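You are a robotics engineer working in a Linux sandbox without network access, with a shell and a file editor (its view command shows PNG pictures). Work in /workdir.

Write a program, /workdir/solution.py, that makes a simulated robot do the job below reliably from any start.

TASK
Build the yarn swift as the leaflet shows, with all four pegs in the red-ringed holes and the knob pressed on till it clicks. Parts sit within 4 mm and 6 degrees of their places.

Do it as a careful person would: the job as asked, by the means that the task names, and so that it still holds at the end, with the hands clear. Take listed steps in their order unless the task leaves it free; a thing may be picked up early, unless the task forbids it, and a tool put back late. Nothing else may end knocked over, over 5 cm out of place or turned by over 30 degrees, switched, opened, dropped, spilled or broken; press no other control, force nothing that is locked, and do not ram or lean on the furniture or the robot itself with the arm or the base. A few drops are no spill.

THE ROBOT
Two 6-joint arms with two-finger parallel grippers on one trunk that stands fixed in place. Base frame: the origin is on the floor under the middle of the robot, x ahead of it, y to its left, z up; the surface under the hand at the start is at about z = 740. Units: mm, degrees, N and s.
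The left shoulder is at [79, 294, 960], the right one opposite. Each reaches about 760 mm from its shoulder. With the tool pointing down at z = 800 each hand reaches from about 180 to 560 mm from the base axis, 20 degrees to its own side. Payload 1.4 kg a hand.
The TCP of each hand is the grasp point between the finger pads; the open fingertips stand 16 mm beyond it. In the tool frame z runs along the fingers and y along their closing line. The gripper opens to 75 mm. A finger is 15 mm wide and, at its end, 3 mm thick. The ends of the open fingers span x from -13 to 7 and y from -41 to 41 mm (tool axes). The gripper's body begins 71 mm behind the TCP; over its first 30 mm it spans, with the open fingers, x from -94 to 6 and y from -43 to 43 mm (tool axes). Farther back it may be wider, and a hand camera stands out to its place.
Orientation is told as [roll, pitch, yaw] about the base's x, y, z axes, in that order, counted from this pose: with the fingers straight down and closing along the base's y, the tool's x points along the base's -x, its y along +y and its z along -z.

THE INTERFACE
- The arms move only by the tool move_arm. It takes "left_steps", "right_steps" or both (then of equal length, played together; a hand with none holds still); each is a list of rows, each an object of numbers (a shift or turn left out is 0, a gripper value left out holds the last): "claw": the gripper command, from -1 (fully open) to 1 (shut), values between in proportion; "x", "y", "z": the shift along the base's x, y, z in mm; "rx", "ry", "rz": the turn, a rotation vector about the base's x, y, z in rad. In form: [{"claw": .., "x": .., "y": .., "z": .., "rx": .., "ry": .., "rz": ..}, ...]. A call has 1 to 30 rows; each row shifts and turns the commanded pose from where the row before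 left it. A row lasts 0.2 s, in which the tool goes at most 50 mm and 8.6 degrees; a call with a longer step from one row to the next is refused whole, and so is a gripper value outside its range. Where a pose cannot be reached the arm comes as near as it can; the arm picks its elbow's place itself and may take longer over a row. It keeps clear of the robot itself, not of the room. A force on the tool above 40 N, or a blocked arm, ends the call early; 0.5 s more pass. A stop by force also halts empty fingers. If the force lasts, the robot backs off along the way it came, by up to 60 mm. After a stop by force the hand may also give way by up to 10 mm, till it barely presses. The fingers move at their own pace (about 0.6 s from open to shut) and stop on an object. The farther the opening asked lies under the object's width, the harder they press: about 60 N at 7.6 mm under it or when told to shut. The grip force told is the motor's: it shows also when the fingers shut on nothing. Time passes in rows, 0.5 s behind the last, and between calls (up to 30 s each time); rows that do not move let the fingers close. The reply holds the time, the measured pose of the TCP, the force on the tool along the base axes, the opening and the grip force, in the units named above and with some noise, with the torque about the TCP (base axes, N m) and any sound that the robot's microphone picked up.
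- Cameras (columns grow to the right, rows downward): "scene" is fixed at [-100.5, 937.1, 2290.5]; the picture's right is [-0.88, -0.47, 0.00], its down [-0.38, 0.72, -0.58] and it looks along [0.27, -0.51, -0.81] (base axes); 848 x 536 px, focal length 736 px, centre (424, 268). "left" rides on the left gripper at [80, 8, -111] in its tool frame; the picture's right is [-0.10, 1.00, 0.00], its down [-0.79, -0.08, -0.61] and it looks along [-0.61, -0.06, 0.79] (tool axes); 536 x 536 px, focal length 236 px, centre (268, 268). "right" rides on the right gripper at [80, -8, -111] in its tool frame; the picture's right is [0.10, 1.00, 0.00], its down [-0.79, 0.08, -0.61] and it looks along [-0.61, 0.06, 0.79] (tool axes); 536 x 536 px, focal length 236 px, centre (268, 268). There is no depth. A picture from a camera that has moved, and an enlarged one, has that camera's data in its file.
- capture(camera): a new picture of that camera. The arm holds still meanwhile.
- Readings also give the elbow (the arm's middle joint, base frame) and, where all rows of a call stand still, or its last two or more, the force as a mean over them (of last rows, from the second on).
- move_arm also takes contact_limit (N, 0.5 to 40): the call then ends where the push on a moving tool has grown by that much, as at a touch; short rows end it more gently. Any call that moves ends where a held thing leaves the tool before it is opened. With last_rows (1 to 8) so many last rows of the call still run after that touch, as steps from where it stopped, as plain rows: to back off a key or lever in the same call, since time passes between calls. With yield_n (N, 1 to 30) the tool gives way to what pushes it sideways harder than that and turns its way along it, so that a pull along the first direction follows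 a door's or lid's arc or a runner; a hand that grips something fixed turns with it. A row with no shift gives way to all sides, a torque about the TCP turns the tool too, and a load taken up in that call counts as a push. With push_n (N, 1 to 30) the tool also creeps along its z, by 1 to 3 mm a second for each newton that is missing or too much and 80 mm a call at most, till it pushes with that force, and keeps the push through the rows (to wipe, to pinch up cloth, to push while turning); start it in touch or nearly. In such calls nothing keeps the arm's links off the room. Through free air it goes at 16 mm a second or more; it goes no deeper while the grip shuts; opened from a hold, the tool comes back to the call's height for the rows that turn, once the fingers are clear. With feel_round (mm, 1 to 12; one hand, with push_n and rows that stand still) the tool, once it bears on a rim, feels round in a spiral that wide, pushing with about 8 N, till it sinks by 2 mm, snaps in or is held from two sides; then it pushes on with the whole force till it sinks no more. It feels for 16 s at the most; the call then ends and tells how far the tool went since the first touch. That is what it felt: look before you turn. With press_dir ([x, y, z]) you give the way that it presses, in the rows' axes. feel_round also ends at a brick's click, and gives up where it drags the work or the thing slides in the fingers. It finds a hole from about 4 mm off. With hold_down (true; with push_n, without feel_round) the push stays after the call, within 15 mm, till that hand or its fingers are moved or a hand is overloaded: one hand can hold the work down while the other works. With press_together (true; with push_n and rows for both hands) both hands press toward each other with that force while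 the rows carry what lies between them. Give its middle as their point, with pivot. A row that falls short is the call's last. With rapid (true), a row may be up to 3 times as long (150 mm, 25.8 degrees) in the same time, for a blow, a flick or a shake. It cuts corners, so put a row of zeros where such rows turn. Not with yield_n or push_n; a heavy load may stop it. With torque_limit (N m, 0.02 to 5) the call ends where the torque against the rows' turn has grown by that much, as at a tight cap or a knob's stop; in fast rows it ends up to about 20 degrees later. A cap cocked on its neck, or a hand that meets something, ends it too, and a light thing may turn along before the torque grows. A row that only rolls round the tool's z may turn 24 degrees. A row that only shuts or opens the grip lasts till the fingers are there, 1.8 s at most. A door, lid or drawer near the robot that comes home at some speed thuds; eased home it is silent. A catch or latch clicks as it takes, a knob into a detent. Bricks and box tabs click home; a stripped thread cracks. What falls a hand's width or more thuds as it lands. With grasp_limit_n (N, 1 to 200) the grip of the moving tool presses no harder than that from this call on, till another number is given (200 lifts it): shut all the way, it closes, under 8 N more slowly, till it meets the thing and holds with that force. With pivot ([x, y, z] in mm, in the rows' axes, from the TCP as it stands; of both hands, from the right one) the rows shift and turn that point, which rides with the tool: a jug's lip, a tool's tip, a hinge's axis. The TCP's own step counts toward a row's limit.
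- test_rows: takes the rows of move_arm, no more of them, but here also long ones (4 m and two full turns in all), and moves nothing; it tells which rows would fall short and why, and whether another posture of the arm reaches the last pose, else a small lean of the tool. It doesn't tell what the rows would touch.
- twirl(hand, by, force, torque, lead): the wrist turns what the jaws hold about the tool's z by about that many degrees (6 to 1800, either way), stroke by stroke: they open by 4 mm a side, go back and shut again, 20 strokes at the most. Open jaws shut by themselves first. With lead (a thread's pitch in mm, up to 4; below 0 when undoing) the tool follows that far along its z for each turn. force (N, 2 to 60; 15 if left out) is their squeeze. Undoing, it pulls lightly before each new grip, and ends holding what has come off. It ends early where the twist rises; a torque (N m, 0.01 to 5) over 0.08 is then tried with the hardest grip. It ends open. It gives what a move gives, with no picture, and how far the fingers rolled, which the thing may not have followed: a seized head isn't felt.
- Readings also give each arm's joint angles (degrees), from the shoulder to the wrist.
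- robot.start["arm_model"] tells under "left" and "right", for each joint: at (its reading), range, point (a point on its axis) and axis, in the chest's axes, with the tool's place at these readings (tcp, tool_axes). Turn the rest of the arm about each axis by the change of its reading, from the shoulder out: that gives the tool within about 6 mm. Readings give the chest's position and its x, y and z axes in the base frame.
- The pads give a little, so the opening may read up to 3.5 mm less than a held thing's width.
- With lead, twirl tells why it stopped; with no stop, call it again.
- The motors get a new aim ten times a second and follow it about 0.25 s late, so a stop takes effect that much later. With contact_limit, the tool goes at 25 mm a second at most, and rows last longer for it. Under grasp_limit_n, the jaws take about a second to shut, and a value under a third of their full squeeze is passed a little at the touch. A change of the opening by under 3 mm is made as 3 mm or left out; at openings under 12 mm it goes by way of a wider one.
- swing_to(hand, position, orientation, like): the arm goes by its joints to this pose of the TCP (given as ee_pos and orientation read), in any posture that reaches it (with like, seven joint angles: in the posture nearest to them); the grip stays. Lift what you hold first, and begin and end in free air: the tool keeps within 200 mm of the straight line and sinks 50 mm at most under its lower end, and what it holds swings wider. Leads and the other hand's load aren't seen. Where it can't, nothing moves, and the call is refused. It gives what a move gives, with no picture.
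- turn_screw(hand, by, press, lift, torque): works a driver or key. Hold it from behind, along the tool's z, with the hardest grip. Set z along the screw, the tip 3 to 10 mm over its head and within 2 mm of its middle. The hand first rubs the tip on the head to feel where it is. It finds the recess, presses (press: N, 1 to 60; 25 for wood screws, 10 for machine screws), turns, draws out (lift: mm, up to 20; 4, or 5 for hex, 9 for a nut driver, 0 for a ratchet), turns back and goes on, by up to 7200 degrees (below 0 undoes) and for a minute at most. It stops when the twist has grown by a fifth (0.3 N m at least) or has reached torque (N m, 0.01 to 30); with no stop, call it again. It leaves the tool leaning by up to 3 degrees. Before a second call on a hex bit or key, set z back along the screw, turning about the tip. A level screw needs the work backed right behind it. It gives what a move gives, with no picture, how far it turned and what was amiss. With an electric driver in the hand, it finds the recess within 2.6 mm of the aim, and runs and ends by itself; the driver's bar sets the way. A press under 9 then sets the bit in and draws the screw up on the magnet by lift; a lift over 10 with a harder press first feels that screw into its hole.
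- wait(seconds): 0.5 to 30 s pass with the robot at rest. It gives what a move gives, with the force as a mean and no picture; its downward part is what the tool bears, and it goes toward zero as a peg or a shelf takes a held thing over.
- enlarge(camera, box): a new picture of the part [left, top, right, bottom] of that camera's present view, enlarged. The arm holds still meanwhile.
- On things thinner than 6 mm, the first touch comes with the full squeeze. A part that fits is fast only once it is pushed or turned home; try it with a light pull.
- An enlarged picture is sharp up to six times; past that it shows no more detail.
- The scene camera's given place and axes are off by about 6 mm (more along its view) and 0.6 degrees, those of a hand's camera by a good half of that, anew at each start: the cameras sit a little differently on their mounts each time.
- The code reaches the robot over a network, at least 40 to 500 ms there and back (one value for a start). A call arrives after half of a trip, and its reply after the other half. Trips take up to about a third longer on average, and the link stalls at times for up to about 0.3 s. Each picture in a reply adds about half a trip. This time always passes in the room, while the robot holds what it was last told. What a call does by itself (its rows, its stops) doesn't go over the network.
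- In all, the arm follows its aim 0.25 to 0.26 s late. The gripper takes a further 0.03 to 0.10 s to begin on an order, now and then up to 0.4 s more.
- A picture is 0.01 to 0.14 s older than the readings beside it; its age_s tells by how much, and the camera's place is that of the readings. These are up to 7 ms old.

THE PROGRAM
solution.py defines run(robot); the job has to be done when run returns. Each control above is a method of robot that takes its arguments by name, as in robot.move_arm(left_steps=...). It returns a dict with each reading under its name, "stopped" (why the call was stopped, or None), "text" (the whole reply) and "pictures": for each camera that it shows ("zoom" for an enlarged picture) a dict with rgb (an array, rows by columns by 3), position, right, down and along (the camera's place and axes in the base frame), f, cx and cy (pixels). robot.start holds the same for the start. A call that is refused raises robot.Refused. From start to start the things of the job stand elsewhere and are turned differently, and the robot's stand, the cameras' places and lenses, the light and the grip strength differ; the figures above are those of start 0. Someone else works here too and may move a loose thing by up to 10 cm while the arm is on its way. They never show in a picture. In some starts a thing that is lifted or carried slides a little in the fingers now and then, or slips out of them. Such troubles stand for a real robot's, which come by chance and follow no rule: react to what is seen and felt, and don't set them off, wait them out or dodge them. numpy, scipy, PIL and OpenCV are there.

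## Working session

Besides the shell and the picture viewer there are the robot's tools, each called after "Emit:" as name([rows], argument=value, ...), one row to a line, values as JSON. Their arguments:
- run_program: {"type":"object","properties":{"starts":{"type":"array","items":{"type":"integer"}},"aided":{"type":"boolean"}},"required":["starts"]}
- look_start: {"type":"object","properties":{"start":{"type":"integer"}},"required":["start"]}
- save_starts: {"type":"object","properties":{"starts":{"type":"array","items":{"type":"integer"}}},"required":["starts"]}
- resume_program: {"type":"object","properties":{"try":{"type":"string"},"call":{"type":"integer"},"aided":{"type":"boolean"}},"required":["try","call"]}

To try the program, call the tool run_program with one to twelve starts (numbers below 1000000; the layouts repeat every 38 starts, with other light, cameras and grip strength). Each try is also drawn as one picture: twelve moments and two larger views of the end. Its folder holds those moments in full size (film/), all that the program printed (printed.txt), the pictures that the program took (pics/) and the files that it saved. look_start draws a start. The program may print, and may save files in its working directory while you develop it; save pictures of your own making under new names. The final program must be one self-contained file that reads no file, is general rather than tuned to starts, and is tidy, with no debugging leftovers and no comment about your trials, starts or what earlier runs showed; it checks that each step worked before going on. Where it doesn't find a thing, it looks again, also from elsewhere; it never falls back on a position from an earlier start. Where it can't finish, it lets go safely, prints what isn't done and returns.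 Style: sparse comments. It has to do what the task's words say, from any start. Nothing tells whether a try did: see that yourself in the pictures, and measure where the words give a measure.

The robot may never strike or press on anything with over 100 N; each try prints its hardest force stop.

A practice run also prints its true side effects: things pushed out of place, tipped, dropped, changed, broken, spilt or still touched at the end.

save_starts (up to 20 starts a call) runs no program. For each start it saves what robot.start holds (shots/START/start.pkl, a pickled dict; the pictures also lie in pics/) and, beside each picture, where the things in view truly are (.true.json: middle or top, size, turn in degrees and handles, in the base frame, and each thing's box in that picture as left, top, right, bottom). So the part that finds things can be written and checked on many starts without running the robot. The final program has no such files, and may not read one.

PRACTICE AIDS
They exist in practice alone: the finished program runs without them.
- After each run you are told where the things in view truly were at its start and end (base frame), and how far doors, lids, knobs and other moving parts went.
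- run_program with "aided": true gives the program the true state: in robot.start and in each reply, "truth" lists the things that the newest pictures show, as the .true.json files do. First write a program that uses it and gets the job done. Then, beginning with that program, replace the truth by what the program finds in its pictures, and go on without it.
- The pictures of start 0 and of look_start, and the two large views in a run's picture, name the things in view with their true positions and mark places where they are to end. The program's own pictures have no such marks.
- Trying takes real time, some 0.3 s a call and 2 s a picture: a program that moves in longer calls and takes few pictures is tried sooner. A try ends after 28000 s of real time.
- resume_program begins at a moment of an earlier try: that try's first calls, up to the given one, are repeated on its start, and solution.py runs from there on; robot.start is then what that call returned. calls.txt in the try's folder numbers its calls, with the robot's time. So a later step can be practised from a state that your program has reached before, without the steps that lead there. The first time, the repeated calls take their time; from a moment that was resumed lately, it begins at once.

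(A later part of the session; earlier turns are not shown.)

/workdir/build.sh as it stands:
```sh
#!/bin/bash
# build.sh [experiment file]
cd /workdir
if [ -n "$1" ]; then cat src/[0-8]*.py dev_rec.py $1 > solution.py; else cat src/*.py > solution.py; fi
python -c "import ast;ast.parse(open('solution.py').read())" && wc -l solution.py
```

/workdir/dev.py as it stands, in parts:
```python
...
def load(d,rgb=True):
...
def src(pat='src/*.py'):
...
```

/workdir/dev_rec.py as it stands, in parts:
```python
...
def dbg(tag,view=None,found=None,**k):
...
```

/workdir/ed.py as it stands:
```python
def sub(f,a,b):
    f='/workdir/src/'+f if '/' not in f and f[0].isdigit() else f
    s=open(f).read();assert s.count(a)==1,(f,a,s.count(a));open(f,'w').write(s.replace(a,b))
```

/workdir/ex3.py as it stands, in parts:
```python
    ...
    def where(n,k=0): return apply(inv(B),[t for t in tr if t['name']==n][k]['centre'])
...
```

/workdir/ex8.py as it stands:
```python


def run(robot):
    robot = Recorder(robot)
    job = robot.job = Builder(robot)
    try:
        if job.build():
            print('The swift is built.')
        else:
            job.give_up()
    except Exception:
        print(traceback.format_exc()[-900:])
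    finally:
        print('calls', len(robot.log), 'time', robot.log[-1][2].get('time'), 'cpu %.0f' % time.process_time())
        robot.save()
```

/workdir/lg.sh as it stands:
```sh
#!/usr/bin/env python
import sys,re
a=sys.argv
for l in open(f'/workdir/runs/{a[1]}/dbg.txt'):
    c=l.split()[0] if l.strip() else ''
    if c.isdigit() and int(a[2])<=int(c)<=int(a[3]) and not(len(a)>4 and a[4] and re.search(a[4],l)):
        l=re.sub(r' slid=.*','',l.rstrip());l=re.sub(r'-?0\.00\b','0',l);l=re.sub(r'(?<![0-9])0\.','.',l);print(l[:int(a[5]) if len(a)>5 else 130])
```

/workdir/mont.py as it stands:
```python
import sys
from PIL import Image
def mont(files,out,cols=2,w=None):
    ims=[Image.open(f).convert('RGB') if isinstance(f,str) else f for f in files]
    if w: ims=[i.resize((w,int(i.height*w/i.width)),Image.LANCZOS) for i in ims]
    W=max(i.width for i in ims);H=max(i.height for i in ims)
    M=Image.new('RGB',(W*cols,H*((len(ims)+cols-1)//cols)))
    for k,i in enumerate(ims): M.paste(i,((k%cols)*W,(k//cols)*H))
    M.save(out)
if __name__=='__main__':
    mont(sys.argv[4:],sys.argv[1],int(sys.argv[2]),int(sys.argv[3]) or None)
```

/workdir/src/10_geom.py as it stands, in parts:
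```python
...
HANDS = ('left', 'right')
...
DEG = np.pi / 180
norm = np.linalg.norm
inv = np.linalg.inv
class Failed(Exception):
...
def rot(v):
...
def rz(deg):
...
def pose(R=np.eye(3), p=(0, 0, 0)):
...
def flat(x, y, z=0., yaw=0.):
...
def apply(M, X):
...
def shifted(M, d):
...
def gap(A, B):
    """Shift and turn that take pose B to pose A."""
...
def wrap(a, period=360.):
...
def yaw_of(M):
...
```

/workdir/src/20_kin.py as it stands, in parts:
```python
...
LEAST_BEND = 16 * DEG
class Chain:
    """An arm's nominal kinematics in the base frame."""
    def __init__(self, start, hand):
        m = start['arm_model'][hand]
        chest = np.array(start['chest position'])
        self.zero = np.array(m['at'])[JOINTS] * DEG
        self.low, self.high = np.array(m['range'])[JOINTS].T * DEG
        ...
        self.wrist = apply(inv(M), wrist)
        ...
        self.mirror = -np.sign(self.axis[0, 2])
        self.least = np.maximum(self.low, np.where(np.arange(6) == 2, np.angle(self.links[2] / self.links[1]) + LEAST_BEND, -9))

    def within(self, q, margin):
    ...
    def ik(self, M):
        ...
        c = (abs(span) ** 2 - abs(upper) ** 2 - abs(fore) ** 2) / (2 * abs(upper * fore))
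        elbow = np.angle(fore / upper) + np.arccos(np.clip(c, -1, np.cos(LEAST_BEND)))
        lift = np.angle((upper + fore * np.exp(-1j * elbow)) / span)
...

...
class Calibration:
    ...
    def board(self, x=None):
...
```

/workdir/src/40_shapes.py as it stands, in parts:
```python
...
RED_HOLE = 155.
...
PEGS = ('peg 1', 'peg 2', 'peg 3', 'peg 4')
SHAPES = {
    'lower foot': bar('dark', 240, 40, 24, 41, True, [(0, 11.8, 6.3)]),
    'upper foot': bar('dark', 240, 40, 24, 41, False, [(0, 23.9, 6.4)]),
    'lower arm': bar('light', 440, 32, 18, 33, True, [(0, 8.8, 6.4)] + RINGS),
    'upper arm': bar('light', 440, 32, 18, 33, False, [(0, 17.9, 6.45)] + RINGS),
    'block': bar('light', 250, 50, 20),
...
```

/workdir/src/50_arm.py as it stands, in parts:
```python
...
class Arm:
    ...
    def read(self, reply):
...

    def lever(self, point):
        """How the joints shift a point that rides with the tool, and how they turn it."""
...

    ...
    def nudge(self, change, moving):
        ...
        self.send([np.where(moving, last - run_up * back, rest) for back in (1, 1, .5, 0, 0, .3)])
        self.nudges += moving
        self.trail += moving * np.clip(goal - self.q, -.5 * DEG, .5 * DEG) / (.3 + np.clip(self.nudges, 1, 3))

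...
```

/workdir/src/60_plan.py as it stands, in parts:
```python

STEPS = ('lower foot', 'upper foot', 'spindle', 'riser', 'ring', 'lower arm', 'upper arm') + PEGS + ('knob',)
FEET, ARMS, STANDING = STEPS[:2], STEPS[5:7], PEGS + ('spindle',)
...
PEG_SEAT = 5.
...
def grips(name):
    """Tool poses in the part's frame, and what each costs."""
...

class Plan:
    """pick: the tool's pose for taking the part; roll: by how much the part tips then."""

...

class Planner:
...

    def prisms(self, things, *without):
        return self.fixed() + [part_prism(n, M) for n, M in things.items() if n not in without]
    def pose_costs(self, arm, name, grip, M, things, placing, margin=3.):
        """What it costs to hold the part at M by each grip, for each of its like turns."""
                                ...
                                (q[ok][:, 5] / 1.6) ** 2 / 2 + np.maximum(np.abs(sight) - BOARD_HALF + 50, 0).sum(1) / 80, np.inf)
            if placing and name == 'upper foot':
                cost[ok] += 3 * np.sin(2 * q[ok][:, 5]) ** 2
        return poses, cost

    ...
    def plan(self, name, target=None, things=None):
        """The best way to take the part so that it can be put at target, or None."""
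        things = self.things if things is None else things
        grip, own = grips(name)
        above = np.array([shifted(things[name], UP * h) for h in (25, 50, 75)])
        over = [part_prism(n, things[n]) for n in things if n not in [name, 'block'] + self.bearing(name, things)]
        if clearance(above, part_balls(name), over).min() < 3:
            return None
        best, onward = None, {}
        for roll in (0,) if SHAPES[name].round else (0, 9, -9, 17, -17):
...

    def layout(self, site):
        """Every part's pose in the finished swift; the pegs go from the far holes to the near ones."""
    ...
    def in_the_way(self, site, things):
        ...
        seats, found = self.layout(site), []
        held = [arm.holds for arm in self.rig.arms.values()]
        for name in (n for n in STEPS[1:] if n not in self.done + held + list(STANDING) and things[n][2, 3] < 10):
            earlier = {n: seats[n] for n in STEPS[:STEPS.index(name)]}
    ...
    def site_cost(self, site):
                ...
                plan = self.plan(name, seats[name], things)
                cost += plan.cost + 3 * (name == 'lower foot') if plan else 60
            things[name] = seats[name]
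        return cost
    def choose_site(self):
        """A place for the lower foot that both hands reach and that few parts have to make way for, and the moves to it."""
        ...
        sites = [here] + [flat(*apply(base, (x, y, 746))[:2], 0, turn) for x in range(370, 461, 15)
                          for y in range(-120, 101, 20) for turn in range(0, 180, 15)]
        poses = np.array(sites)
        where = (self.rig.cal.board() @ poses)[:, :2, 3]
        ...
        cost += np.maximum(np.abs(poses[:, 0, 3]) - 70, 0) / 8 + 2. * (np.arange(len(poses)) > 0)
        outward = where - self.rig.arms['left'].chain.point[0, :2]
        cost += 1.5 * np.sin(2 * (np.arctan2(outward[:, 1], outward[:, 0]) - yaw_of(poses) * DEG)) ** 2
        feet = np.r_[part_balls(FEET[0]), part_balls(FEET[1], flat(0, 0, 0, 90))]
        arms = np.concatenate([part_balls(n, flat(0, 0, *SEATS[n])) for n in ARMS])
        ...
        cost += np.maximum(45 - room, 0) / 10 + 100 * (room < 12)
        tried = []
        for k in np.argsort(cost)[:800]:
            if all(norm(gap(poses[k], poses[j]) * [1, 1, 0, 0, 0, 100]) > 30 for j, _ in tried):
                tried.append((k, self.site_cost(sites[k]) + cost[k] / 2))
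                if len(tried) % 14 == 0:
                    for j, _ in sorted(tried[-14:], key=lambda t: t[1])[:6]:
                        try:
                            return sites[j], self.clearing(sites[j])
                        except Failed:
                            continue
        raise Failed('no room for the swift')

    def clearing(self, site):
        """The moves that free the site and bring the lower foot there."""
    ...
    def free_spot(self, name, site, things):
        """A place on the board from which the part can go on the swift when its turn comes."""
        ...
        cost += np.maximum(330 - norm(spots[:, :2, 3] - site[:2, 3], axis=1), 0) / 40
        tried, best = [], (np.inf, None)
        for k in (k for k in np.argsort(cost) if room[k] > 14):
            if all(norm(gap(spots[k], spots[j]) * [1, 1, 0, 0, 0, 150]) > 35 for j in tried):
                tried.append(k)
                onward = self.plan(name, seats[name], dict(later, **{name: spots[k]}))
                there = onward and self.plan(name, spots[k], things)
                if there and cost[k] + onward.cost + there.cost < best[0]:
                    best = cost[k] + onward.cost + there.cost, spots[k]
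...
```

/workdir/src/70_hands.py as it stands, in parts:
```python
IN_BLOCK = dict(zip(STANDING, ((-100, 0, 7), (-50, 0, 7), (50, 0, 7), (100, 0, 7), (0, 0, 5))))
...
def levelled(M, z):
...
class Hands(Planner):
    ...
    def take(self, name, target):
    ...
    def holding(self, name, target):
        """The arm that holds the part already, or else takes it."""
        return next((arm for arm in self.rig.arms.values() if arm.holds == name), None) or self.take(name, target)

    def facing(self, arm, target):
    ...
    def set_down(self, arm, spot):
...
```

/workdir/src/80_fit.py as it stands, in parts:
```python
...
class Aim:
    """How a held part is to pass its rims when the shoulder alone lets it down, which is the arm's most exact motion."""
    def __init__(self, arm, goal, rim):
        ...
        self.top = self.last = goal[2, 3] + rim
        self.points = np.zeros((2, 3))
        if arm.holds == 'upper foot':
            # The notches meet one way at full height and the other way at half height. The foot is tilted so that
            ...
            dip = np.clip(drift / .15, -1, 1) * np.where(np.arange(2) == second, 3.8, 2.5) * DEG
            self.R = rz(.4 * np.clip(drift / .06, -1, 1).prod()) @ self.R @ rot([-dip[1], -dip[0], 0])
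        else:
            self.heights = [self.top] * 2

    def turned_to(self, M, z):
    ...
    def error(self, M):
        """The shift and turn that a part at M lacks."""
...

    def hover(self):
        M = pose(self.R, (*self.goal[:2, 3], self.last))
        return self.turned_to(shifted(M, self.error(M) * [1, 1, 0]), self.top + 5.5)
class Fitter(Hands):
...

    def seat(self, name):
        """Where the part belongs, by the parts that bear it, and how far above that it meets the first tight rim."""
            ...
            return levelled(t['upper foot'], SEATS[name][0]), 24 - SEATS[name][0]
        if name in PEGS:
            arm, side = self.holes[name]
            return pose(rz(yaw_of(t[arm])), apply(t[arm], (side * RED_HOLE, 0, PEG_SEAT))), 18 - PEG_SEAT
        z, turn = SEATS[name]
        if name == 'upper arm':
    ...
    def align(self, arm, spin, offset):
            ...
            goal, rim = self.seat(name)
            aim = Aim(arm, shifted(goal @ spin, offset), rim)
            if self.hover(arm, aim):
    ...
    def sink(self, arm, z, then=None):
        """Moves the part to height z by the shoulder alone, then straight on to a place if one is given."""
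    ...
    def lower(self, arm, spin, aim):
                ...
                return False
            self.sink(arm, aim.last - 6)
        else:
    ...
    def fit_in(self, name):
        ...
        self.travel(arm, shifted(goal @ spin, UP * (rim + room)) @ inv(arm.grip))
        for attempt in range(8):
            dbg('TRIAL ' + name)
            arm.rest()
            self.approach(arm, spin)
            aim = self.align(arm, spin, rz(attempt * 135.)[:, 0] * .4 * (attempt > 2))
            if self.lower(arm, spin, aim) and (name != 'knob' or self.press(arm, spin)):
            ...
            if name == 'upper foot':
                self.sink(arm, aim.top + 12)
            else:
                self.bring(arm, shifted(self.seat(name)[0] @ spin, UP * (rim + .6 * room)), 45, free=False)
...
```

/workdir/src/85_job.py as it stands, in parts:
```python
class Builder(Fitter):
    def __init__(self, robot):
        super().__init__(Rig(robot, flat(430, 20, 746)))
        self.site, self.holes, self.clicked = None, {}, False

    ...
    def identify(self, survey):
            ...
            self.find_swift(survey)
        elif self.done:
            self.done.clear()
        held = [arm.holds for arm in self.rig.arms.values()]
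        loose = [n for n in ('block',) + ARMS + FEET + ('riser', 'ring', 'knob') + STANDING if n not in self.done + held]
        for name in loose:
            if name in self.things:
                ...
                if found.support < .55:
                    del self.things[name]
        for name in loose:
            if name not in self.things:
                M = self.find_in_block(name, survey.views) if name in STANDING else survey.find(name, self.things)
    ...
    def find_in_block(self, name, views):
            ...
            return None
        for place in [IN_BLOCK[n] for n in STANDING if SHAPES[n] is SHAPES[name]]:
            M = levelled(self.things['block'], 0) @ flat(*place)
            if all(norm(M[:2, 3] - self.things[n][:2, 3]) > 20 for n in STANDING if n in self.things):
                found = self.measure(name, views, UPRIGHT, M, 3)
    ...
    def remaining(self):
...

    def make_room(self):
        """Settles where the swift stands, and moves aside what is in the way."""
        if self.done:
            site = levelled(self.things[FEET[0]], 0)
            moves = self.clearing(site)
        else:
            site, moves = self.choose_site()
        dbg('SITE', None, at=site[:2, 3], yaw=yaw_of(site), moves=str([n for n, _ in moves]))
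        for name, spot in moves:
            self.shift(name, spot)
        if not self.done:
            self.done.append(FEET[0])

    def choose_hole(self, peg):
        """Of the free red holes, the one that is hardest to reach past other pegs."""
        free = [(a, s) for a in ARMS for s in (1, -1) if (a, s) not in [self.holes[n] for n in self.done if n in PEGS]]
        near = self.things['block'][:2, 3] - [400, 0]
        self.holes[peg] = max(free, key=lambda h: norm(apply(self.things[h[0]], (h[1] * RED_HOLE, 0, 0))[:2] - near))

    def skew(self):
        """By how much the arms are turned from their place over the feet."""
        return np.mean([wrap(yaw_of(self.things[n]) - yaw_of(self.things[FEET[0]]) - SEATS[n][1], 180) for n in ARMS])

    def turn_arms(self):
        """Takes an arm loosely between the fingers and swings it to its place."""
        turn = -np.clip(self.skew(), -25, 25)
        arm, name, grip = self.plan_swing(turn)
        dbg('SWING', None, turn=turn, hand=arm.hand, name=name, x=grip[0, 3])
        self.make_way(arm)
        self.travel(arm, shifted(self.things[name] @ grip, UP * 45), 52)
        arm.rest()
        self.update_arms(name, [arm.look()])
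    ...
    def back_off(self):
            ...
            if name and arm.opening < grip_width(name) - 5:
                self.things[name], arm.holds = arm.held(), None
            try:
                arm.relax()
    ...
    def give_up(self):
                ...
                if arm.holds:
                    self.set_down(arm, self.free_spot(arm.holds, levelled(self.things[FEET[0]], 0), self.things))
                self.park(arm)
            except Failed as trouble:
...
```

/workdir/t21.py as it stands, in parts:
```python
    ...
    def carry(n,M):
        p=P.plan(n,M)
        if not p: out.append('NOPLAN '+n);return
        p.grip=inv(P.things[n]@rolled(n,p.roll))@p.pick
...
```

```bash
cd /workdir && ./lg.sh 016_start23 91 172 'stand' 125 | sed 's/error=//; s/height=/h/; s/change=//; s/upper foot//' | awk 'NR<62'; grep -E "^[0-9]+ (take|gripped)" runs/016_start23/dbg.txt | head -4 | cut -c1-150
```

```text
91 TRIAL 
92 rest moved=[.08 -.27 .59 -.23 .02 .05] bias=[.03 .11 -.09 .06 .09 0] stick=[.31 1.29 .68 .67 .71 .67]
93 held  v93 sup .81/331 moved=[.05 -.01 -.09 .01 .01 0] n=1
95 held  v95 sup .82/330 moved=[.04 .01 -.06 0 .02 -.01] n=1
95 hover [-.60 -.08 .07] h-2.02 tilt=.28
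96 hover [-.31 -.76 .05] h1.14 tilt=.23
97 hover [.01 -.86 .08] h4.19 tilt=.16
97 trim [.01 -.86 .08] h4.19 [-.14 -.11 .11] trail=[.85 .82 .79]
98 trim [-1.01 .77 .10] h2.81 [.24 -.05 .11] trail=[.99 .82 .79]
99 trim [-.53 .34 .13] h2.95 [.10 0 .13] trail=[1.08 .82 .79]
100 trim [-.57 .56 .09] h3.04 [.15 .01 .09] trail=[1.09 .82 .79]
101 trim [-2.87 3.01 .09] h6.34 [.83 -.08 .09] trail=[1.11 .82 .79]
102 trim [-.39 .19 .11] h9.66 [.06 -.01 .11] trail=[1.00 .80 .79]
103 held  v103 sup .82/330 moved=[.06 -.02 -.02 -.03 -.01 -.01] n=1
103 hover [-.27 -.08 .10] h11.19 tilt=.16
104 hover [.48 -.94 .12] h4.21 tilt=.08
104 trim [.48 -.94 .12] h4.21 [-.23 0 .12] trail=[1.00 .80 .79]
105 trim [.40 -.38 .16] h6.07 [-.14 .10 .15] trail=[.89 .80 .79]
106 trim [-.96 .84 .14] h6.04 [.24 -.01 .14] trail=[1.01 .79 .79]
107 trim [.04 .14 .15] h8.95 [-.01 .10 .13] trail=[.90 .79 .79]
108 trim [-1.28 1.79 .19] h11.68 [.42 .11 .16] trail=[.90 .80 .79]
109 trim [-2.13 2.15 .12] h17.89 [.60 -.05 .13] trail=[.80 .80 .79]
110 held  v110 sup .82/330 moved=[-.02 -.01 .02 -.03 0 -.02] n=1
110 hover [-1.59 1.23 .09] h16.24 tilt=.19
111 hover [-.84 1.02 .11] h13.58 tilt=.16
112 hover [1.38 -1.82 .12] h7.04 tilt=.47
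112 trim [1.38 -1.82 .12] h7.04 [-.48 .06 .12] trail=[.80 .80 .79]
113 trim [-.68 .74 .15] h10.34 [.18 .05 .14] trail=[.70 .81 .79]
114 trim [-1.34 2.23 .17] h14.78 [.50 .16 .12] trail=[.72 .81 .79]
115 held  v115 sup .82/331 moved=[-.03 -.01 .01 -.01 -.01 0] n=1
115 hover [-2.60 3.21 .15] h17.05 tilt=.47
116 hover [-.94 .87 .14] h8.55 tilt=.10
116 trim [-.94 .87 .14] h8.55 [.24 .01 .14] trail=[.72 .81 .79]
117 trim [-1.46 1.58 .11] h12.38 [.42 0 .11] trail=[.69 .81 .79]
118 held  v118 sup .82/331 moved=[.03 -.01 0 0 -.04 .01] n=1
118 hover [-1.01 1.41 .19] h12.41 tilt=.10
119 hover [1.41 -1.50 .20] h.67 tilt=.12
120 hover [.12 -.39 .16] h5.41 tilt=.04
120 trim [.12 -.39 .16] h5.41 [-.10 .04 .16] trail=[.69 .81 .79]
121 trim [-1.63 2.20 .18] h10.56 [.53 .09 .15] trail=[.54 .81 .79]
122 trim [-.78 .88 .21] h15.15 [.21 .08 .20] trail=[.53 .80 .79]
123 held  v123 sup .82/330 moved=[-.02 -.01 -.02 -.01 .08 -.04] n=1
123 hover [-.83 1.02 .12] h14.84 tilt=.18
124 hover [.87 -.91 .09] h6.29 tilt=.18
124 trim [.87 -.91 .09] h6.29 [-.27 .08 .08] trail=[.53 .80 .79]
125 trim [-1.92 2.69 .11] h5.33 [.65 .08 .08] trail=[.69 .79 .79]
126 trim [-1.67 2.64 .14] h8.51 [.61 .14 .09] trail=[.62 .84 .79]
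127 trim [-2.68 3.90 .16] h11.43 [.94 .14 .11] trail=[.77 .86 .79]
128 trim [-2.03 2.07 .11] h12.41 [.58 -.05 .12] trail=[.92 .84 .79]
130 held  v130 sup .82/330 moved=[-.01 0 -.06 -.01 .04 -.05] n=1
130 DEPTH  rim=24.00 miss=[2.86 -6.47 22.41 3.11 -2.67 .35] own=[-7.00 -1.06]
131 TRIAL 
132 rest moved=[-.08 .09 -.03 -.02 -.04 -.04] bias=[.02 -.03 -.41 .19 .04 0] stick=[.31 1.64 .55 .61 .71 .67]
133 held  v133 sup .82/330 moved=[.02 -.02 -.01 -.01 0 .02] n=1
135 held  v135 sup .81/330 moved=[-.01 -.01 -.02 .01 -.02 .01] n=1
135 hover [1.34 .09 .15] h3.03 tilt=.05
135 trim [1.34 .09 .15] h3.03 [-.19 .39 .08] trail=[.92 .84 .79]
136 trim [-1.19 2.17 .11] h4.26 [.47 .16 .07] trail=[1.04 .89 .79]
137 trim [-1.87 3.32 .16] h2.69 [.74 .23 .10] trail=[1.20 .93 .79]
138 trim [-1.25 1.03 .07] h4.88 [.32 -.07 .08] trail=[1.21 .93 .79]
139 trim [-.90 .08 .04] h5.39 [.13 -.17 .08] trail=[1.21 .88 .79]
20 take lower foot hand=right cost=0.22 roll=0
28 gripped v28 sup 0.82/393 moved=[0.19 -0.97 -0.10 -0.21 -0.35 -0.38] grip=[30.23 0.16 17.96]
38 take upper foot hand=left cost=2.97 roll=0
48 gripped v48 sup 0.84/332 moved=[-1.78 0.75 0.08 -0.00 0.09 -0.98] grip=[50.94 0.81 7.67]
```

```bash
cd /workdir && cat > t48.py <<'EOF'
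from dev import *
d,h,a,b=sys.argv[1],sys.argv[2],int(sys.argv[3]),int(sys.argv[4])
log,notes=load('runs/'+d);last=None
for n in notes:
    if a<=n['call']<=b and 'state' in n and n['tag'] in('rest','hover','trim','DEPTH upper foot'):
        q,aim,e=n['state'][3][h][:3]
        if last is not None and n['call']!=last[0]: print(n['call'],n['tag'][:5],'dq',((q-last[1])*57.3)[:4],'aim-q',((aim-q)*57.3)[:4],'bias',e[1:4]*57.3,'st',e[7:10]*57.3)
        last=n['call'],q
EOF
python t48.py 016_start23 left 49 132 | awk 'NR<8 || NR>28' | head -45
```

```text
55 hover dq [ 1.5   4.75 -4.62  0.46] aim-q [ 0.47  0.91 -0.7   0.65] bias [ 0.08  0.12 -0.05] st [1.24 0.79 0.72]
56 trim dq [-0.   -0.02  0.26 -0.24] aim-q [ 0.07 -0.37 -0.37  0.04] bias [ 0.08  0.12 -0.05] st [1.24 0.79 0.72]
57 trim dq [-0.01  0.03  0.17 -0.43] aim-q [ 0.07 -0.42 -0.27 -0.11] bias [ 0.08  0.12 -0.05] st [1.24 0.79 0.72]
58 trim dq [ 0.01 -0.06  0.26 -0.51] aim-q [ 0.05 -0.33 -0.37  0.76] bias [ 0.08  0.12 -0.05] st [1.24 0.79 0.72]
59 trim dq [-0.04  0.06  0.71 -0.02] aim-q [ 0.11 -0.45 -0.82  0.75] bias [ 0.08  0.12 -0.05] st [1.24 0.79 0.72]
60 trim dq [ 0.06 -0.03 -0.4  -0.06] aim-q [ 0.01 -0.35  0.3   0.16] bias [ 0.08  0.12 -0.05] st [1.24 0.79 0.72]
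61 trim dq [ 0.01  0.17 -0.29  0.57] aim-q [ 0.06 -0.56  0.19 -0.17] bias [ 0.08  0.12 -0.05] st [1.24 0.79 0.72]
83 trim dq [0.02 0.15 0.41 0.19] aim-q [ 0.05 -0.4  -0.83  0.25] bias [ 0.22 -0.19  0.11] st [1.29 0.69 0.67]
85 hover dq [ 0.    0.02 -0.51  0.24] aim-q [ 0.06 -0.26  0.1  -0.13] bias [ 0.22 -0.19  0.11] st [1.29 0.69 0.67]
86 trim dq [ 0.07 -0.34  0.18 -0.56] aim-q [-0.01  0.09 -0.6   0.22] bias [ 0.22 -0.19  0.11] st [1.29 0.69 0.67]
87 trim dq [-0.01 -0.01  0.32 -0.48] aim-q [ 0.08 -0.24 -0.74  0.46] bias [ 0.22 -0.19  0.11] st [1.29 0.69 0.67]
88 trim dq [-0.07 -0.16 -0.83  1.  ] aim-q [ 0.14 -0.09  0.41 -0.53] bias [ 0.22 -0.19  0.11] st [1.29 0.69 0.67]
90 DEPTH dq [ 0.02  2.36 -0.16  0.02] aim-q [ 0.05  0.89 -0.26  0.2 ] bias [ 0.22 -0.19  0.11] st [1.29 0.69 0.67]
92 rest dq [-0.04 -0.42 -0.54  0.27] aim-q [-0.05 -0.08 -0.91  0.45] bias [ 0.11 -0.09  0.06] st [1.29 0.69 0.67]
95 hover dq [ 0.07 -0.83  2.6  -1.29] aim-q [-0.08 -2.8   1.   -0.95] bias [-0.3   0.13 -0.13] st [1.43 0.76 0.73]
96 hover dq [ 0.05 -0.86  0.91 -0.52] aim-q [-0.01 -2.91  0.99 -0.95] bias [-0.55  0.24 -0.22] st [1.51 0.8  0.76]
97 hover dq [ 0.03 -0.91  1.01 -0.68] aim-q [ 0.01 -2.35  0.13 -0.41] bias [-0.49  0.   -0.07] st [1.49 0.72 0.71]
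98 trim dq [-0.03 -0.01  0.29 -0.6 ] aim-q [ 0.06 -0.94 -0.52  0.48] bias [-0.49  0.   -0.07] st [1.49 0.72 0.71]
99 trim dq [-0.02 -0.15  0.28 -0.07] aim-q [ 0.05 -0.8  -0.51  0.35] bias [-0.49  0.   -0.07] st [1.49 0.72 0.71]
100 trim dq [-0.01  0.09 -0.16  0.06] aim-q [ 0.04 -1.04 -0.07 -0.14] bias [-0.49  0.   -0.07] st [1.49 0.72 0.71]
101 trim dq [ 0.05  0.12 -1.01  0.07] aim-q [-0.02 -1.07  0.78 -0.07] bias [-0.49  0.   -0.07] st [1.49 0.72 0.71]
102 trim dq [-0.04 -0.21 -0.51  1.2 ] aim-q [ 0.07 -0.75  0.28 -0.4 ] bias [-0.49  0.   -0.07] st [1.49 0.72 0.71]
103 hover dq [0. 0. 0. 0.] aim-q [ 0.07 -0.75  0.28 -0.4 ] bias [-0.49  0.   -0.07] st [1.49 0.72 0.71]
104 hover dq [ 0.07  0.28  1.43 -0.87] aim-q [-0.03  0.62 -0.28 -0.2 ] bias [-0.46 -0.27  0.08] st [1.5  0.62 0.66]
105 trim dq [-0.06 -0.22 -0.3   0.13] aim-q [ 0.09 -0.7  -0.2  -0.25] bias [-0.46 -0.27  0.08] st [1.5  0.62 0.66]
106 trim dq [ 0.04 -0.09  0.18 -0.53] aim-q [-0.01 -0.83 -0.68  0.38] bias [-0.46 -0.27  0.08] st [1.5  0.62 0.66]
107 trim dq [-0.04 -0.18 -0.38  0.61] aim-q [ 0.08 -0.75 -0.12 -0.11] bias [-0.46 -0.27  0.08] st [1.5  0.62 0.66]
108 trim dq [-0.02  0.26 -1.02  0.31] aim-q [ 0.05 -1.18  0.52 -0.1 ] bias [-0.46 -0.27  0.08] st [1.5  0.62 0.66]
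109 trim dq [ 0.06 -0.15 -1.31  0.76] aim-q [-0.03 -0.78  0.81 -0.45] bias [-0.46 -0.27  0.08] st [1.5  0.62 0.66]
110 hover dq [0. 0. 0. 0.] aim-q [-0.03 -0.78  0.81 -0.45] bias [-0.46 -0.27  0.08] st [1.5  0.62 0.66]
111 hover dq [-0.07  0.16  0.7  -0.37] aim-q [ 0.1   1.09  0.73 -0.61] bias [-0.28 -0.06  0.03] st [1.56 0.7  0.68]
112 hover dq [0.01 0.33 1.03 0.01] aim-q [0.02 1.09 0.17 0.12] bias [-0.19 -0.14  0.03] st [1.6  0.67 0.68]
113 trim dq [-0.01 -0.2  -0.93 -0.13] aim-q [ 0.04 -0.45  0.57 -0.58] bias [-0.19 -0.14  0.03] st [1.6  0.67 0.68]
114 trim dq [-0.04 -0.34 -0.51  0.1 ] aim-q [ 0.07 -0.31  0.14 -0.24] bias [-0.19 -0.14  0.03] st [1.6  0.67 0.68]
115 hover dq [0. 0. 0. 0.] aim-q [ 0.07 -0.31  0.14 -0.24] bias [-0.19 -0.14  0.03] st [1.6  0.67 0.68]
116 hover dq [ 0.04  0.61  1.09 -0.21] aim-q [-0.01  0.93  0.9  -0.7 ] bias [-0.19  0.07 -0.03] st [1.59 0.74 0.7 ]
117 trim dq [ 0.01 -0.28 -0.57  0.33] aim-q [ 0.03 -0.37  0.41 -0.35] bias [-0.19  0.07 -0.03] st [1.59 0.74 0.7 ]
118 hover dq [0. 0. 0. 0.] aim-q [ 0.03 -0.37  0.41 -0.35] bias [-0.19  0.07 -0.03] st [1.59 0.74 0.7 ]
119 hover dq [-0.01  0.31  2.49 -1.11] aim-q [ 0.05  0.98 -0.88  0.14] bias [-0.18 -0.44  0.21] st [1.6  0.57 0.61]
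120 hover dq [ 0.13 -0.23 -0.91  0.41] aim-q [-0.09 -0.41 -1.73  1.22] bias [-0.18 -0.62  0.29] st [1.6  0.62 0.64]
121 trim dq [ 0.02  0.11 -1.48  0.43] aim-q [ 0.01 -0.75  0.63 -0.63] bias [-0.18 -0.62  0.29] st [1.6  0.62 0.64]
122 trim dq [-0.01 -0.4  -0.33  0.56] aim-q [ 0.04 -0.25 -0.51 -0.16] bias [-0.18 -0.62  0.29] st [1.6  0.62 0.64]
123 hover dq [0. 0. 0. 0.] aim-q [ 0.04 -0.25 -0.51 -0.16] bias [-0.18 -0.62  0.29] st [1.6  0.62 0.64]
124 hover dq [-0.   -0.02  2.22 -1.16] aim-q [ 0.04  1.31 -0.82  0.07] bias [-0.06 -0.82  0.39] st [1.64 0.55 0.61]
125 trim dq [-0.03 -0.23  0.52 -1.31] aim-q [ 0.06 -0.29 -1.57  0.87] bias [-0.06 -0.82  0.39] st [1.64 0.55 0.61]
```

```bash
cd /workdir && cat > t49.py <<'EOF'
from dev import *
exec(src('src/[12]*.py'))
rows=[]
for d in sorted(glob.glob('runs/01[56]_*')):
    log,notes=pickle.load(open(d+'/rec.pkl','rb'));ch={h:Chain(log[0][2],h) for h in HANDS};prev=None;acc={}
    for n in notes:
        if n['tag']=='trim':
            h=[h for h in HANDS if n['state'][3][h][4]][0];q=n['state'][3][h][0];name=n['state'][3][h][4]
            if prev is not None and prev[0]==n['call']-1: acc.setdefault((name,h),[]).append(np.r_[q/DEG,(q-prev[1])/DEG])
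            prev=n['call'],q
    for (name,h),a in acc.items():
        a=np.array(a);c=ch[h];bend=a[:,2].mean()-np.angle(c.links[2]/c.links[1])/DEG
        if len(a)>=5: rows.append((bend,d[5:],name,h,len(a),np.sqrt((a[:,6:9]**2).mean(0)),a[0,:6]))
for r in sorted(rows,key=lambda r:r[0])[::2][:30]: print('%.0f'%r[0],*r[1:5],r[5],r[6].astype(int))
EOF
python t49.py
```

```text
26 016_start5 upper arm right 8 [0.05 0.19 0.71] [ 38  61  40  81  91 -22]
27 016_start2 upper arm right 15 [0.08 0.03 0.6 ] [ 41  60  41  77  88 -18]
32 016_start16 upper foot left 39 [0.05 0.08 0.24] [41 63 45 62 92 25]
38 016_start1 peg 1 right 7 [0.03 0.02 0.07] [ 40  51  52  38  78 -12]
41 015_start0 peg 1 right 6 [0.03 0.04 0.12] [ 26  50  54  41  79 -15]
43 016_start2 peg 2 right 9 [0.05 0.01 0.13] [ 18  46  56  60  67 -53]
44 016_start9 riser left 6 [0.04 0.05 0.07] [43 51 58 62 89  0]
45 016_start5 peg 2 right 8 [0.03 0.02 0.04] [ 14  45  58  60  68 -57]
46 015_start0 riser left 20 [0.04 0.01 0.03] [46 50 59 55 93 14]
47 015_start7 upper foot left 87 [0.04 0.03 0.08] [38 58 59 57 92 99]
50 016_start2 ring left 9 [0.05 0.03 0.08] [ 43  49  63  57  86 -13]
52 015_start7 riser left 9 [0.04 0.02 0.04] [48 47 66 42 91  2]
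57 016_start23 knob left 5 [0.05 0.05 0.04] [46 42 71 49 87  2]
59 016_start1 riser left 8 [0.04 0.02 0.03] [ 41  43  72  52  83 -15]
64 016_start5 upper foot left 15 [0.04 0.02 0.02] [  59   50   78   45   98 -106]
66 015_start0 upper foot left 16 [0.06 0.02 0.04] [36 47 79 44 91 93]
73 016_start16 peg 3 right 6 [0.06 0.04 0.03] [19 28 86 51 89  7]
78 015_start9 upper foot left 27 [0.05 0.02 0.05] [ 33  40  91  46  78 -86]
89 016_start5 riser right 6 [0.05 0.03 0.01] [ 30  25 102  31  72 -42]
```

```bash
cd /workdir && python - <<'EOF'
from ed import sub
# --- kinematics / arm
sub('20_kin.py','''        self.least = np.maximum(self.low, np.where(np.arange(6) == 2, np.angle(self.links[2] / self.links[1]) + LEAST_BEND, -9))
''','''        self.straight = np.angle(self.links[2] / self.links[1])
        self.least = np.maximum(self.low, np.where(np.arange(6) == 2, self.straight + LEAST_BEND, -9))
''')
sub('20_kin.py','elbow = np.angle(fore / upper) + np.arccos','elbow = self.straight + np.arccos')
sub('50_arm.py','''        self.nudges += moving
''','''        self.bias = np.clip(self.bias - np.where(moving, 0, self.q - goal + change), -DEG, DEG)
        self.nudges += moving
''')
sub('50_arm.py','''    def lever(self, point):''','''    def shoulder(self):
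        return apply(inv(self.cal.board()), self.chain.point[0])

    def lever(self, point):''')
# --- planner
sub('60_plan.py','''            if placing and name == 'upper foot':
                cost[ok] += 3 * np.sin(2 * q[ok][:, 5]) ** 2
''','''            if placing:
                cost[ok] += (np.maximum(46 - (q[ok][:, 2] - arm.chain.straight) / DEG, 0) / 6) ** 2
            if placing and name == 'upper foot':
                cost[ok] += 7 * askew(apply(T, arm.chain.wrist[None])[:, 0] - arm.shoulder(), M)
''')
sub('60_plan.py','''class Plan:''','''def askew(direction, M):
    """0 for a direction along or across a part at M, 1 for a diagonal one."""
    return np.abs(np.sin(2 * (np.arctan2(direction[..., 1], direction[..., 0]) - yaw_of(M) * DEG)))


class Plan:''')
sub('60_plan.py','''                cost += plan.cost + 3 * (name == 'lower foot') if plan else 60
''','''                if plan:
                    cost += plan.cost + 3 * (name == 'lower foot')
                else:
                    cost += 12 if name == PEGS[0] and self.relay(name, seats[name], [seats[n] for n in PEGS[1:]], things) is not None else 60
''')
sub('60_plan.py','''    def layout(self, site):''','''    def relay(self, peg, target, holes, things):
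        """The index of the hole in which one hand can best leave the peg for the other to take it on to target, or None."""
        legs = [(self.plan(peg, M, things), self.plan(peg, target, dict(things, **{peg: M}))) for M in holes]
        return min(((a.cost + b.cost, k) for k, (a, b) in enumerate(legs) if a and b), default=(0, None))[1]

    def layout(self, site):''')
sub('60_plan.py','for turn in range(0, 180, 15)]\n        poses','for turn in range(0, 180, 5)]\n        poses')
sub('60_plan.py','''        outward = where - self.rig.arms['left'].chain.point[0, :2]
        cost += 1.5 * np.sin(2 * (np.arctan2(outward[:, 1], outward[:, 0]) - yaw_of(poses) * DEG)) ** 2
''','''        cost += 4 * askew(poses[:, :3, 3] - self.rig.arms['left'].shoulder(), poses)
''')
sub('60_plan.py','''        tried = []
        for k in np.argsort(cost)[:800]:
            if all(norm(gap(poses[k], poses[j]) * [1, 1, 0, 0, 0, 100]) > 30 for j, _ in tried):
                tried.append((k, self.site_cost(sites[k]) + cost[k] / 2))
                if len(tried) % 14 == 0:
                    for j, _ in sorted(tried[-14:], key=lambda t: t[1])[:6]:
                        try:
                            return sites[j], self.clearing(sites[j])
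                        except Failed:
                            continue
        raise Failed('no room for the swift')
''','''        tried, costs = [], []
        for k in np.argsort(cost):
            if all(norm(gap(poses[k], poses[j]) * [1, 1, 0, 0, 0, 100]) > 30 for j in tried):
                tried.append(k)
                costs.append(self.site_cost(sites[k]) + cost[k] / 2)
                while len(tried) >= 20 and min(costs) < 25 + len(tried):
                    best = np.argmin(costs)
                    try:
                        return sites[tried[best]], self.clearing(sites[tried[best]])
                    except Failed:
                        costs[best] = np.inf
            if len(tried) > 90:
                break
        raise Failed('no room for the swift')
''')
sub('60_plan.py','''        tried, best = [], (np.inf, None)
        for k in (k for k in np.argsort(cost) if room[k] > 14):
            if all(norm(gap(spots[k], spots[j]) * [1, 1, 0, 0, 0, 150]) > 35 for j in tried):
                tried.append(k)
                onward = self.plan(name, seats[name], dict(later, **{name: spots[k]}))
                there = onward and self.plan(name, spots[k], things)
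''','''        cost += np.maximum(np.abs(spots[:, 0, 3]) - 110, 0) / 20
        tried, best = [], (np.inf, None)
        for k in (k for k in np.argsort(cost) if room[k] > 14):
            if all(norm(gap(spots[k], spots[j]) * [1, 1, 0, 0, 0, 150]) > 35 for j in tried):
                tried.append(k)
                onward = self.plan(name, seats[name], dict(later, **{name: spots[k]}))
                there = onward and self.plan(name, spots[k], things)
''')
sub('60_plan.py','''        things = self.things if things is None else things
        grip, own = grips(name)
''','''        things = self.things if things is None else things
        arm = self.holder(name)
        if arm and things[name] is self.things[name]:
            cost = 0 if target is None else self.pose_costs(arm, name, inv(arm.grip)[None], target, things, True, -2)[1].min()
            return Plan(cost, arm, None, 0) if np.isfinite(cost) else None
        grip, own = grips(name)
''')
sub('60_plan.py','''    def prisms(self, things, *without):''','''    def holder(self, name):
        return next((arm for arm in self.rig.arms.values() if arm.holds == name), None)

    def prisms(self, things, *without):''')
sub('60_plan.py','''        held = [arm.holds for arm in self.rig.arms.values()]
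        for name in (n for n in STEPS[1:] if n not in self.done + held + list(STANDING) and things[n][2, 3] < 10):''','''        for name in (n for n in STEPS[1:] if n not in self.done + list(STANDING) and things[n][2, 3] < 10 and not self.holder(n)):''')
# --- hands
sub('70_hands.py','''        """The arm that holds the part already, or else takes it."""
        return next((arm for arm in self.rig.arms.values() if arm.holds == name), None) or self.take(name, target)
''','''        """The arm that holds the part so that it can go to target. Whatever else is held is put aside first."""
        for arm in self.rig.arms.values():
            if arm.holds and (arm.holds != name or not self.plan(name, target)):
                self.put_aside(arm)
        return self.holder(name) or self.take(name, target)

    def put_aside(self, arm):
        self.set_down(arm, self.free_spot(arm.holds, levelled(self.things[FEET[0]], 0), self.things))
''')
# --- fit
sub('80_fit.py','''            self.R = rz(.4 * np.clip(drift / .06, -1, 1).prod()) @ self.R @ rot([-dip[1], -dip[0], 0])
        else:
            self.heights = [self.top] * 2
''','''            # The guiding wall turns the lower foot as it pushes it, which a twist allows for.
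            self.second, self.twist = second, .3 * np.clip(drift / .06, -1, 1).prod()
            self.R = rz(self.twist * (1 + 10 * np.abs(drift).min())) @ self.R @ rot([-dip[1], -dip[0], 0])
''')
sub('80_fit.py','''        self.points = np.zeros((2, 3))
''','''        self.points, self.heights = np.zeros((2, 3)), [self.top] * 2
''')
sub('80_fit.py','''    def hover(self):
''','''    def lesson(self, M):
        """What the aim of a foot that has stopped at M lacked for that rim: along x and y of its place, and in yaw."""
        shift = self.error(M)[:2] @ self.goal[:2, :2]
        if M[2, 3] > self.last + 7:
            return np.r_[shift * (np.arange(2) != self.second), 0]
        return np.r_[shift * (np.arange(2) == self.second), self.twist - wrap(yaw_of(M) - yaw_of(self.goal), 180)]

    def hover(self):
''')
sub('80_fit.py','aim = Aim(arm, shifted(goal @ spin, offset), rim)','aim = Aim(arm, goal @ spin @ flat(*offset[:2], 0, offset[2]), rim)')
sub('80_fit.py','self.sink(arm, aim.last - 6)','self.sink(arm, aim.last - 7.5)')
sub('80_fit.py','''        for attempt in range(8):
            dbg('TRIAL ' + name)
''','''        offset = np.zeros(3)
        for attempt in range(12):
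            dbg('TRIAL ' + name, None)
''')
sub('80_fit.py','self.align(arm, spin, rz(attempt * 135.)[:, 0] * .4 * (attempt > 2))','self.align(arm, spin, offset + rz(attempt * 135.)[:, 0] * .35 * (attempt > 2))')
sub('80_fit.py','''                self.sink(arm, aim.top + 12)
''','''                lacked = Aim(arm, self.seat(name)[0] @ spin, rim).lesson(arm.held())
                offset = np.clip(offset + np.clip(lacked, -1, 1) * [.45, .45, .7], -1, 1)
                dbg('lesson', None, lacked=lacked, offset=offset)
                self.sink(arm, aim.top + 12)
''')
# --- job
sub('85_job.py','''        elif self.done:
            self.done.clear()
        held = [arm.holds for arm in self.rig.arms.values()]
        loose = [n for n in ('block',) + ARMS + FEET + ('riser', 'ring', 'knob') + STANDING if n not in self.done + held]
''','''        else:
            self.done.clear()
        loose = [n for n in ('block',) + ARMS + FEET + ('riser', 'ring', 'knob') + STANDING if n not in self.done and not self.holder(n)]
''')
sub('85_job.py','''        held = [arm.holds for arm in self.rig.arms.values()]
        for name in [n for n in self.done if n in PEGS] + [n for n in self.remaining()[:1] if n not in held]:''','''        for name in [n for n in self.done if n in PEGS] + [n for n in self.remaining()[:1] if not self.holder(n)]:''')
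sub('85_job.py','''        for place in [IN_BLOCK[n] for n in STANDING if SHAPES[n] is SHAPES[name]]:
            M = levelled(self.things['block'], 0) @ flat(*place)
''','''        places = [levelled(self.things['block'], 0) @ flat(*IN_BLOCK[n]) for n in STANDING if SHAPES[n] is SHAPES[name]]
        for M in sorted(places, key=lambda M: -M[1, 3]):
''')
s=open('/workdir/src/85_job.py').read()
a=s.index('    def make_room');b=s.index('    def skew')
s=s[:a]+'''    def make_room(self):
        """Settles where the swift stands, and moves aside what is in the way."""
        site = levelled(self.things[FEET[0]], 0)
        if not self.done and not self.holder(FEET[0]) and norm(gap(site, self.site) * [1, 1, 0, 0, 0, 170]) < 20:
            self.done.append(FEET[0])
        site, moves = (site, self.clearing(site)) if self.done else self.choose_site()
        dbg('SITE', None, at=site[:2, 3], yaw=yaw_of(site), moves=str([n for n, _ in moves]))
        for name, spot in moves:
            self.shift(name, spot)
        self.done, self.site = self.done or [FEET[0]], levelled(self.things[FEET[0]], 0)

    def fit_peg(self, peg):
        """Fills the farthest free red hole, with whichever peg gets there best, if need be by way of another hole."""
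        taken, near = [self.holes[n] for n in self.done if n in PEGS], self.things['block'][:2, 3] - [400, 0]
        free = sorted(((a, s) for a in ARMS for s in (1, -1) if (a, s) not in taken), key=lambda h: -norm(self.hole(*h)[:2, 3] - near))
        loose = [peg] if self.holder(peg) else [n for n in PEGS if n not in self.done]
        plans = {n: self.plan(n, self.hole(*free[0])) for n in loose}
        best = min(loose, key=lambda n: (plans[n].cost if plans[n] else 99) - self.things[n][1, 3] / 40)
        self.things[peg], self.things[best] = self.things[best], self.things[peg]
        if not plans[best]:
            k = self.relay(peg, self.hole(*free[0]), [self.hole(*h) for h in free[1:]], self.things)
            dbg('RELAY', None, k=k)
            if k is None:
                raise Failed('no hand can bring a peg to the far hole')
            self.holes[peg] = free[1 + k]
            self.fit_in(peg)
            self.done.remove(peg)
        self.holes[peg] = free[0]
        self.fit_in(peg)

'''+s[b:]
open('/workdir/src/85_job.py','w').write(s)
sub('85_job.py','''                    if name in PEGS:
                        self.choose_hole(name)
                    self.fit_in(name)
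''','''                    (self.fit_peg if name in PEGS else self.fit_in)(name)
''')
sub('85_job.py','self.site, self.holes, self.clicked = None, {}, False','self.site, self.holes, self.clicked = flat(np.inf, 0), {}, False')
sub('85_job.py','''                self.things[name], arm.holds = arm.held(), None
''','''                del self.things[name]
                arm.holds = None
''')
sub('85_job.py','''                    self.set_down(arm, self.free_spot(arm.holds, levelled(self.things[FEET[0]], 0), self.things))
''','''                    self.put_aside(arm)
''')
sub('80_fit.py','''            arm, side = self.holes[name]
            return pose(rz(yaw_of(t[arm])), apply(t[arm], (side * RED_HOLE, 0, PEG_SEAT))), 18 - PEG_SEAT
''','''            return self.hole(*self.holes[name]), 18 - PEG_SEAT
''')
sub('80_fit.py','''    def seat(self, name):''','''    def hole(self, name, side):
        return pose(rz(yaw_of(self.things[name])), apply(self.things[name], (side * RED_HOLE, 0, PEG_SEAT)))

    def seat(self, name):''')
sub('85_job.py','self.site, self.holes, self.clicked = flat(np.inf, 0), {}, False','self.site, self.holes, self.clicked = None, {}, False')
sub('85_job.py','if not self.done and not self.holder(FEET[0]) and norm(','if not self.done and self.site is not None and norm(')
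EOF
sed -i "s/        if not p: out.append('NOPLAN '+n);return/        if not p: out.append('NOPLAN '+n);P.things[n]=M;return/" t21.py
(python t21.py $(seq 0 12) > o1.txt 2>&1 & python t21.py $(seq 13 25) > o2.txt 2>&1; wait); cat o1.txt o2.txt
```

```text
0 22s [400 -40] 150 lower foot> l2 | l2 r0 l4 l4 l2 r1 r2 r1 r0 r0 l2 sw r 205
1 19s [385 -20] 94 lower foot> r3 | l8 r0 l4 l6 l1 r1 r2 r1 r0 r0 l2 sw l -204
2 23s [400 -60] 114 knob> l0 lower foot> r1 | l3 r0 l4 l4 r1 r0 r2 r2 r0 r0 l2 sw l -204
3 23s [415 -60] 145 upper arm> r1 lower foot> l2 | l4 r0 l5 l4 l2 r1 r3 r1 r0 r0 l3 sw r 205
4 21s [415 -60] 99 lower foot> l3 | l8 r0 l5 l5 l1 r1 r2 r1 r0 r0 l2 sw l 109
5 25s [415 -20] 125 upper arm> r0 lower foot> r1 | l2 r0 l5 l4 r1 r1 r2 r3 r0 r0 l2 sw l -204
6 15s [430 100] 79 knob> l0 lower foot> l1 | l6 r1 l5 l4 l0 l3 l2 l2 r2 r0 l2 sw r 109
7 21s [385 -80] 155 upper arm> r1 lower foot> r0 | l4 r0 l5 l4 l2 r1 r2 r0 r0 r0 r2 sw r 205
8 13s [370  80] 94 lower foot> l0 | l8 r0 l4 l4 l0 r2 l1 r1 r1 r0 l2 sw l -204
9 18s [400   0] 150 ring> l0 upper arm> roll9 r7 lower foot> l1 | l4 r0 l4 l4 l1 r2 l2 r2 r0 r0 l2 sw r 205
10 19s [400 -40] 109 lower foot> r0 | l4 r0 l4 l5 l1 r1 r2 r2 r0 r0 l2 sw l -204
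11 20s [400 -40] 109 knob> l0 lower foot> r1 | l4 r0 l4 l4 l1 r1 r2 r2 r0 r0 l2 sw l -204
12 17s [400  80] 165 lower foot> l2 | l2 r1 l4 l4 l1 r1 l3 r2 r1 r0 l2 sw r 109
13 21s [445  40] 59 ring> l0 lower foot> r2 | l3 r1 l4 l4 l1 l2 l4 r6 r0 r0 l3 sw r -204
14 23s [400 -40] 150 upper arm> r1 knob> l0 lower foot> r5 | l2 r0 l4 l6 l2 r1 r2 r1 r0 r0 l2 sw r 205
15 18s [400 -80] 19 lower foot> r1 | r4 r0 l5 l4 l1 r1 r2 r2 r0 r0 r2 sw l 205
16 26s [385  40] 155 upper arm> r0 knob> l0 lower foot> l1 | roll9 l6 r0 l4 l4 l0 r1 l2 r2 r0 r0 l2 sw r 205
17 19s [415 -20] 119 lower arm> l1 lower foot> r1 | l3 r0 l4 l6 l2 r1 r2 r2 r0 r0 l3 sw l -204
18 20s [400 -40] 150 upper arm> r1 lower foot> l1 | l2 r0 l4 l6 l2 r1 r2 r1 r0 r0 l2 sw r 205
19 19s [400  20] 135 upper arm> r2 lower foot> l1 | l4 r0 l4 l5 l1 r1 l3 r2 r0 r0 l2 sw l -204
20 17s [400  80] 79 knob> l2 lower foot> l0 | l5 r1 l4 l4 l0 r2 l2 r2 r1 r0 l2 sw r 109
21 15s [400 -40] 150 upper arm> r1 lower foot> l1 | l2 r0 l5 l4 l2 r1 r2 r1 r0 r0 l2 sw r 205
22 31s [ 415 -100] 49 upper arm> r1 lower foot> r2 | roll9 l8 r0 l5 l4 l3 r1 r2 r1 r0 r0 l2 sw r -204
23 22s [385 -20] 99 lower foot> r0 | l7 r0 l4 l4 roll-9 l4 r1 r2 r1 r0 r0 l2 sw l 109
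24 20s [400 -20] 150 lower foot> r0 | l2 r0 l4 l4 l1 r1 r4 r1 r0 r0 l2 sw r 205
25 20s [400 -20] 160 lower foot> r0 | l5 r0 l4 r5 r1 r1 r4 r1 r0 r0 l2 sw r 205
```

```bash
cd /workdir && ./build.sh ex8.py && rm -rf runs/00[0-9]_* runs/01[0-2]_*
```

```text
2069 solution.py
```

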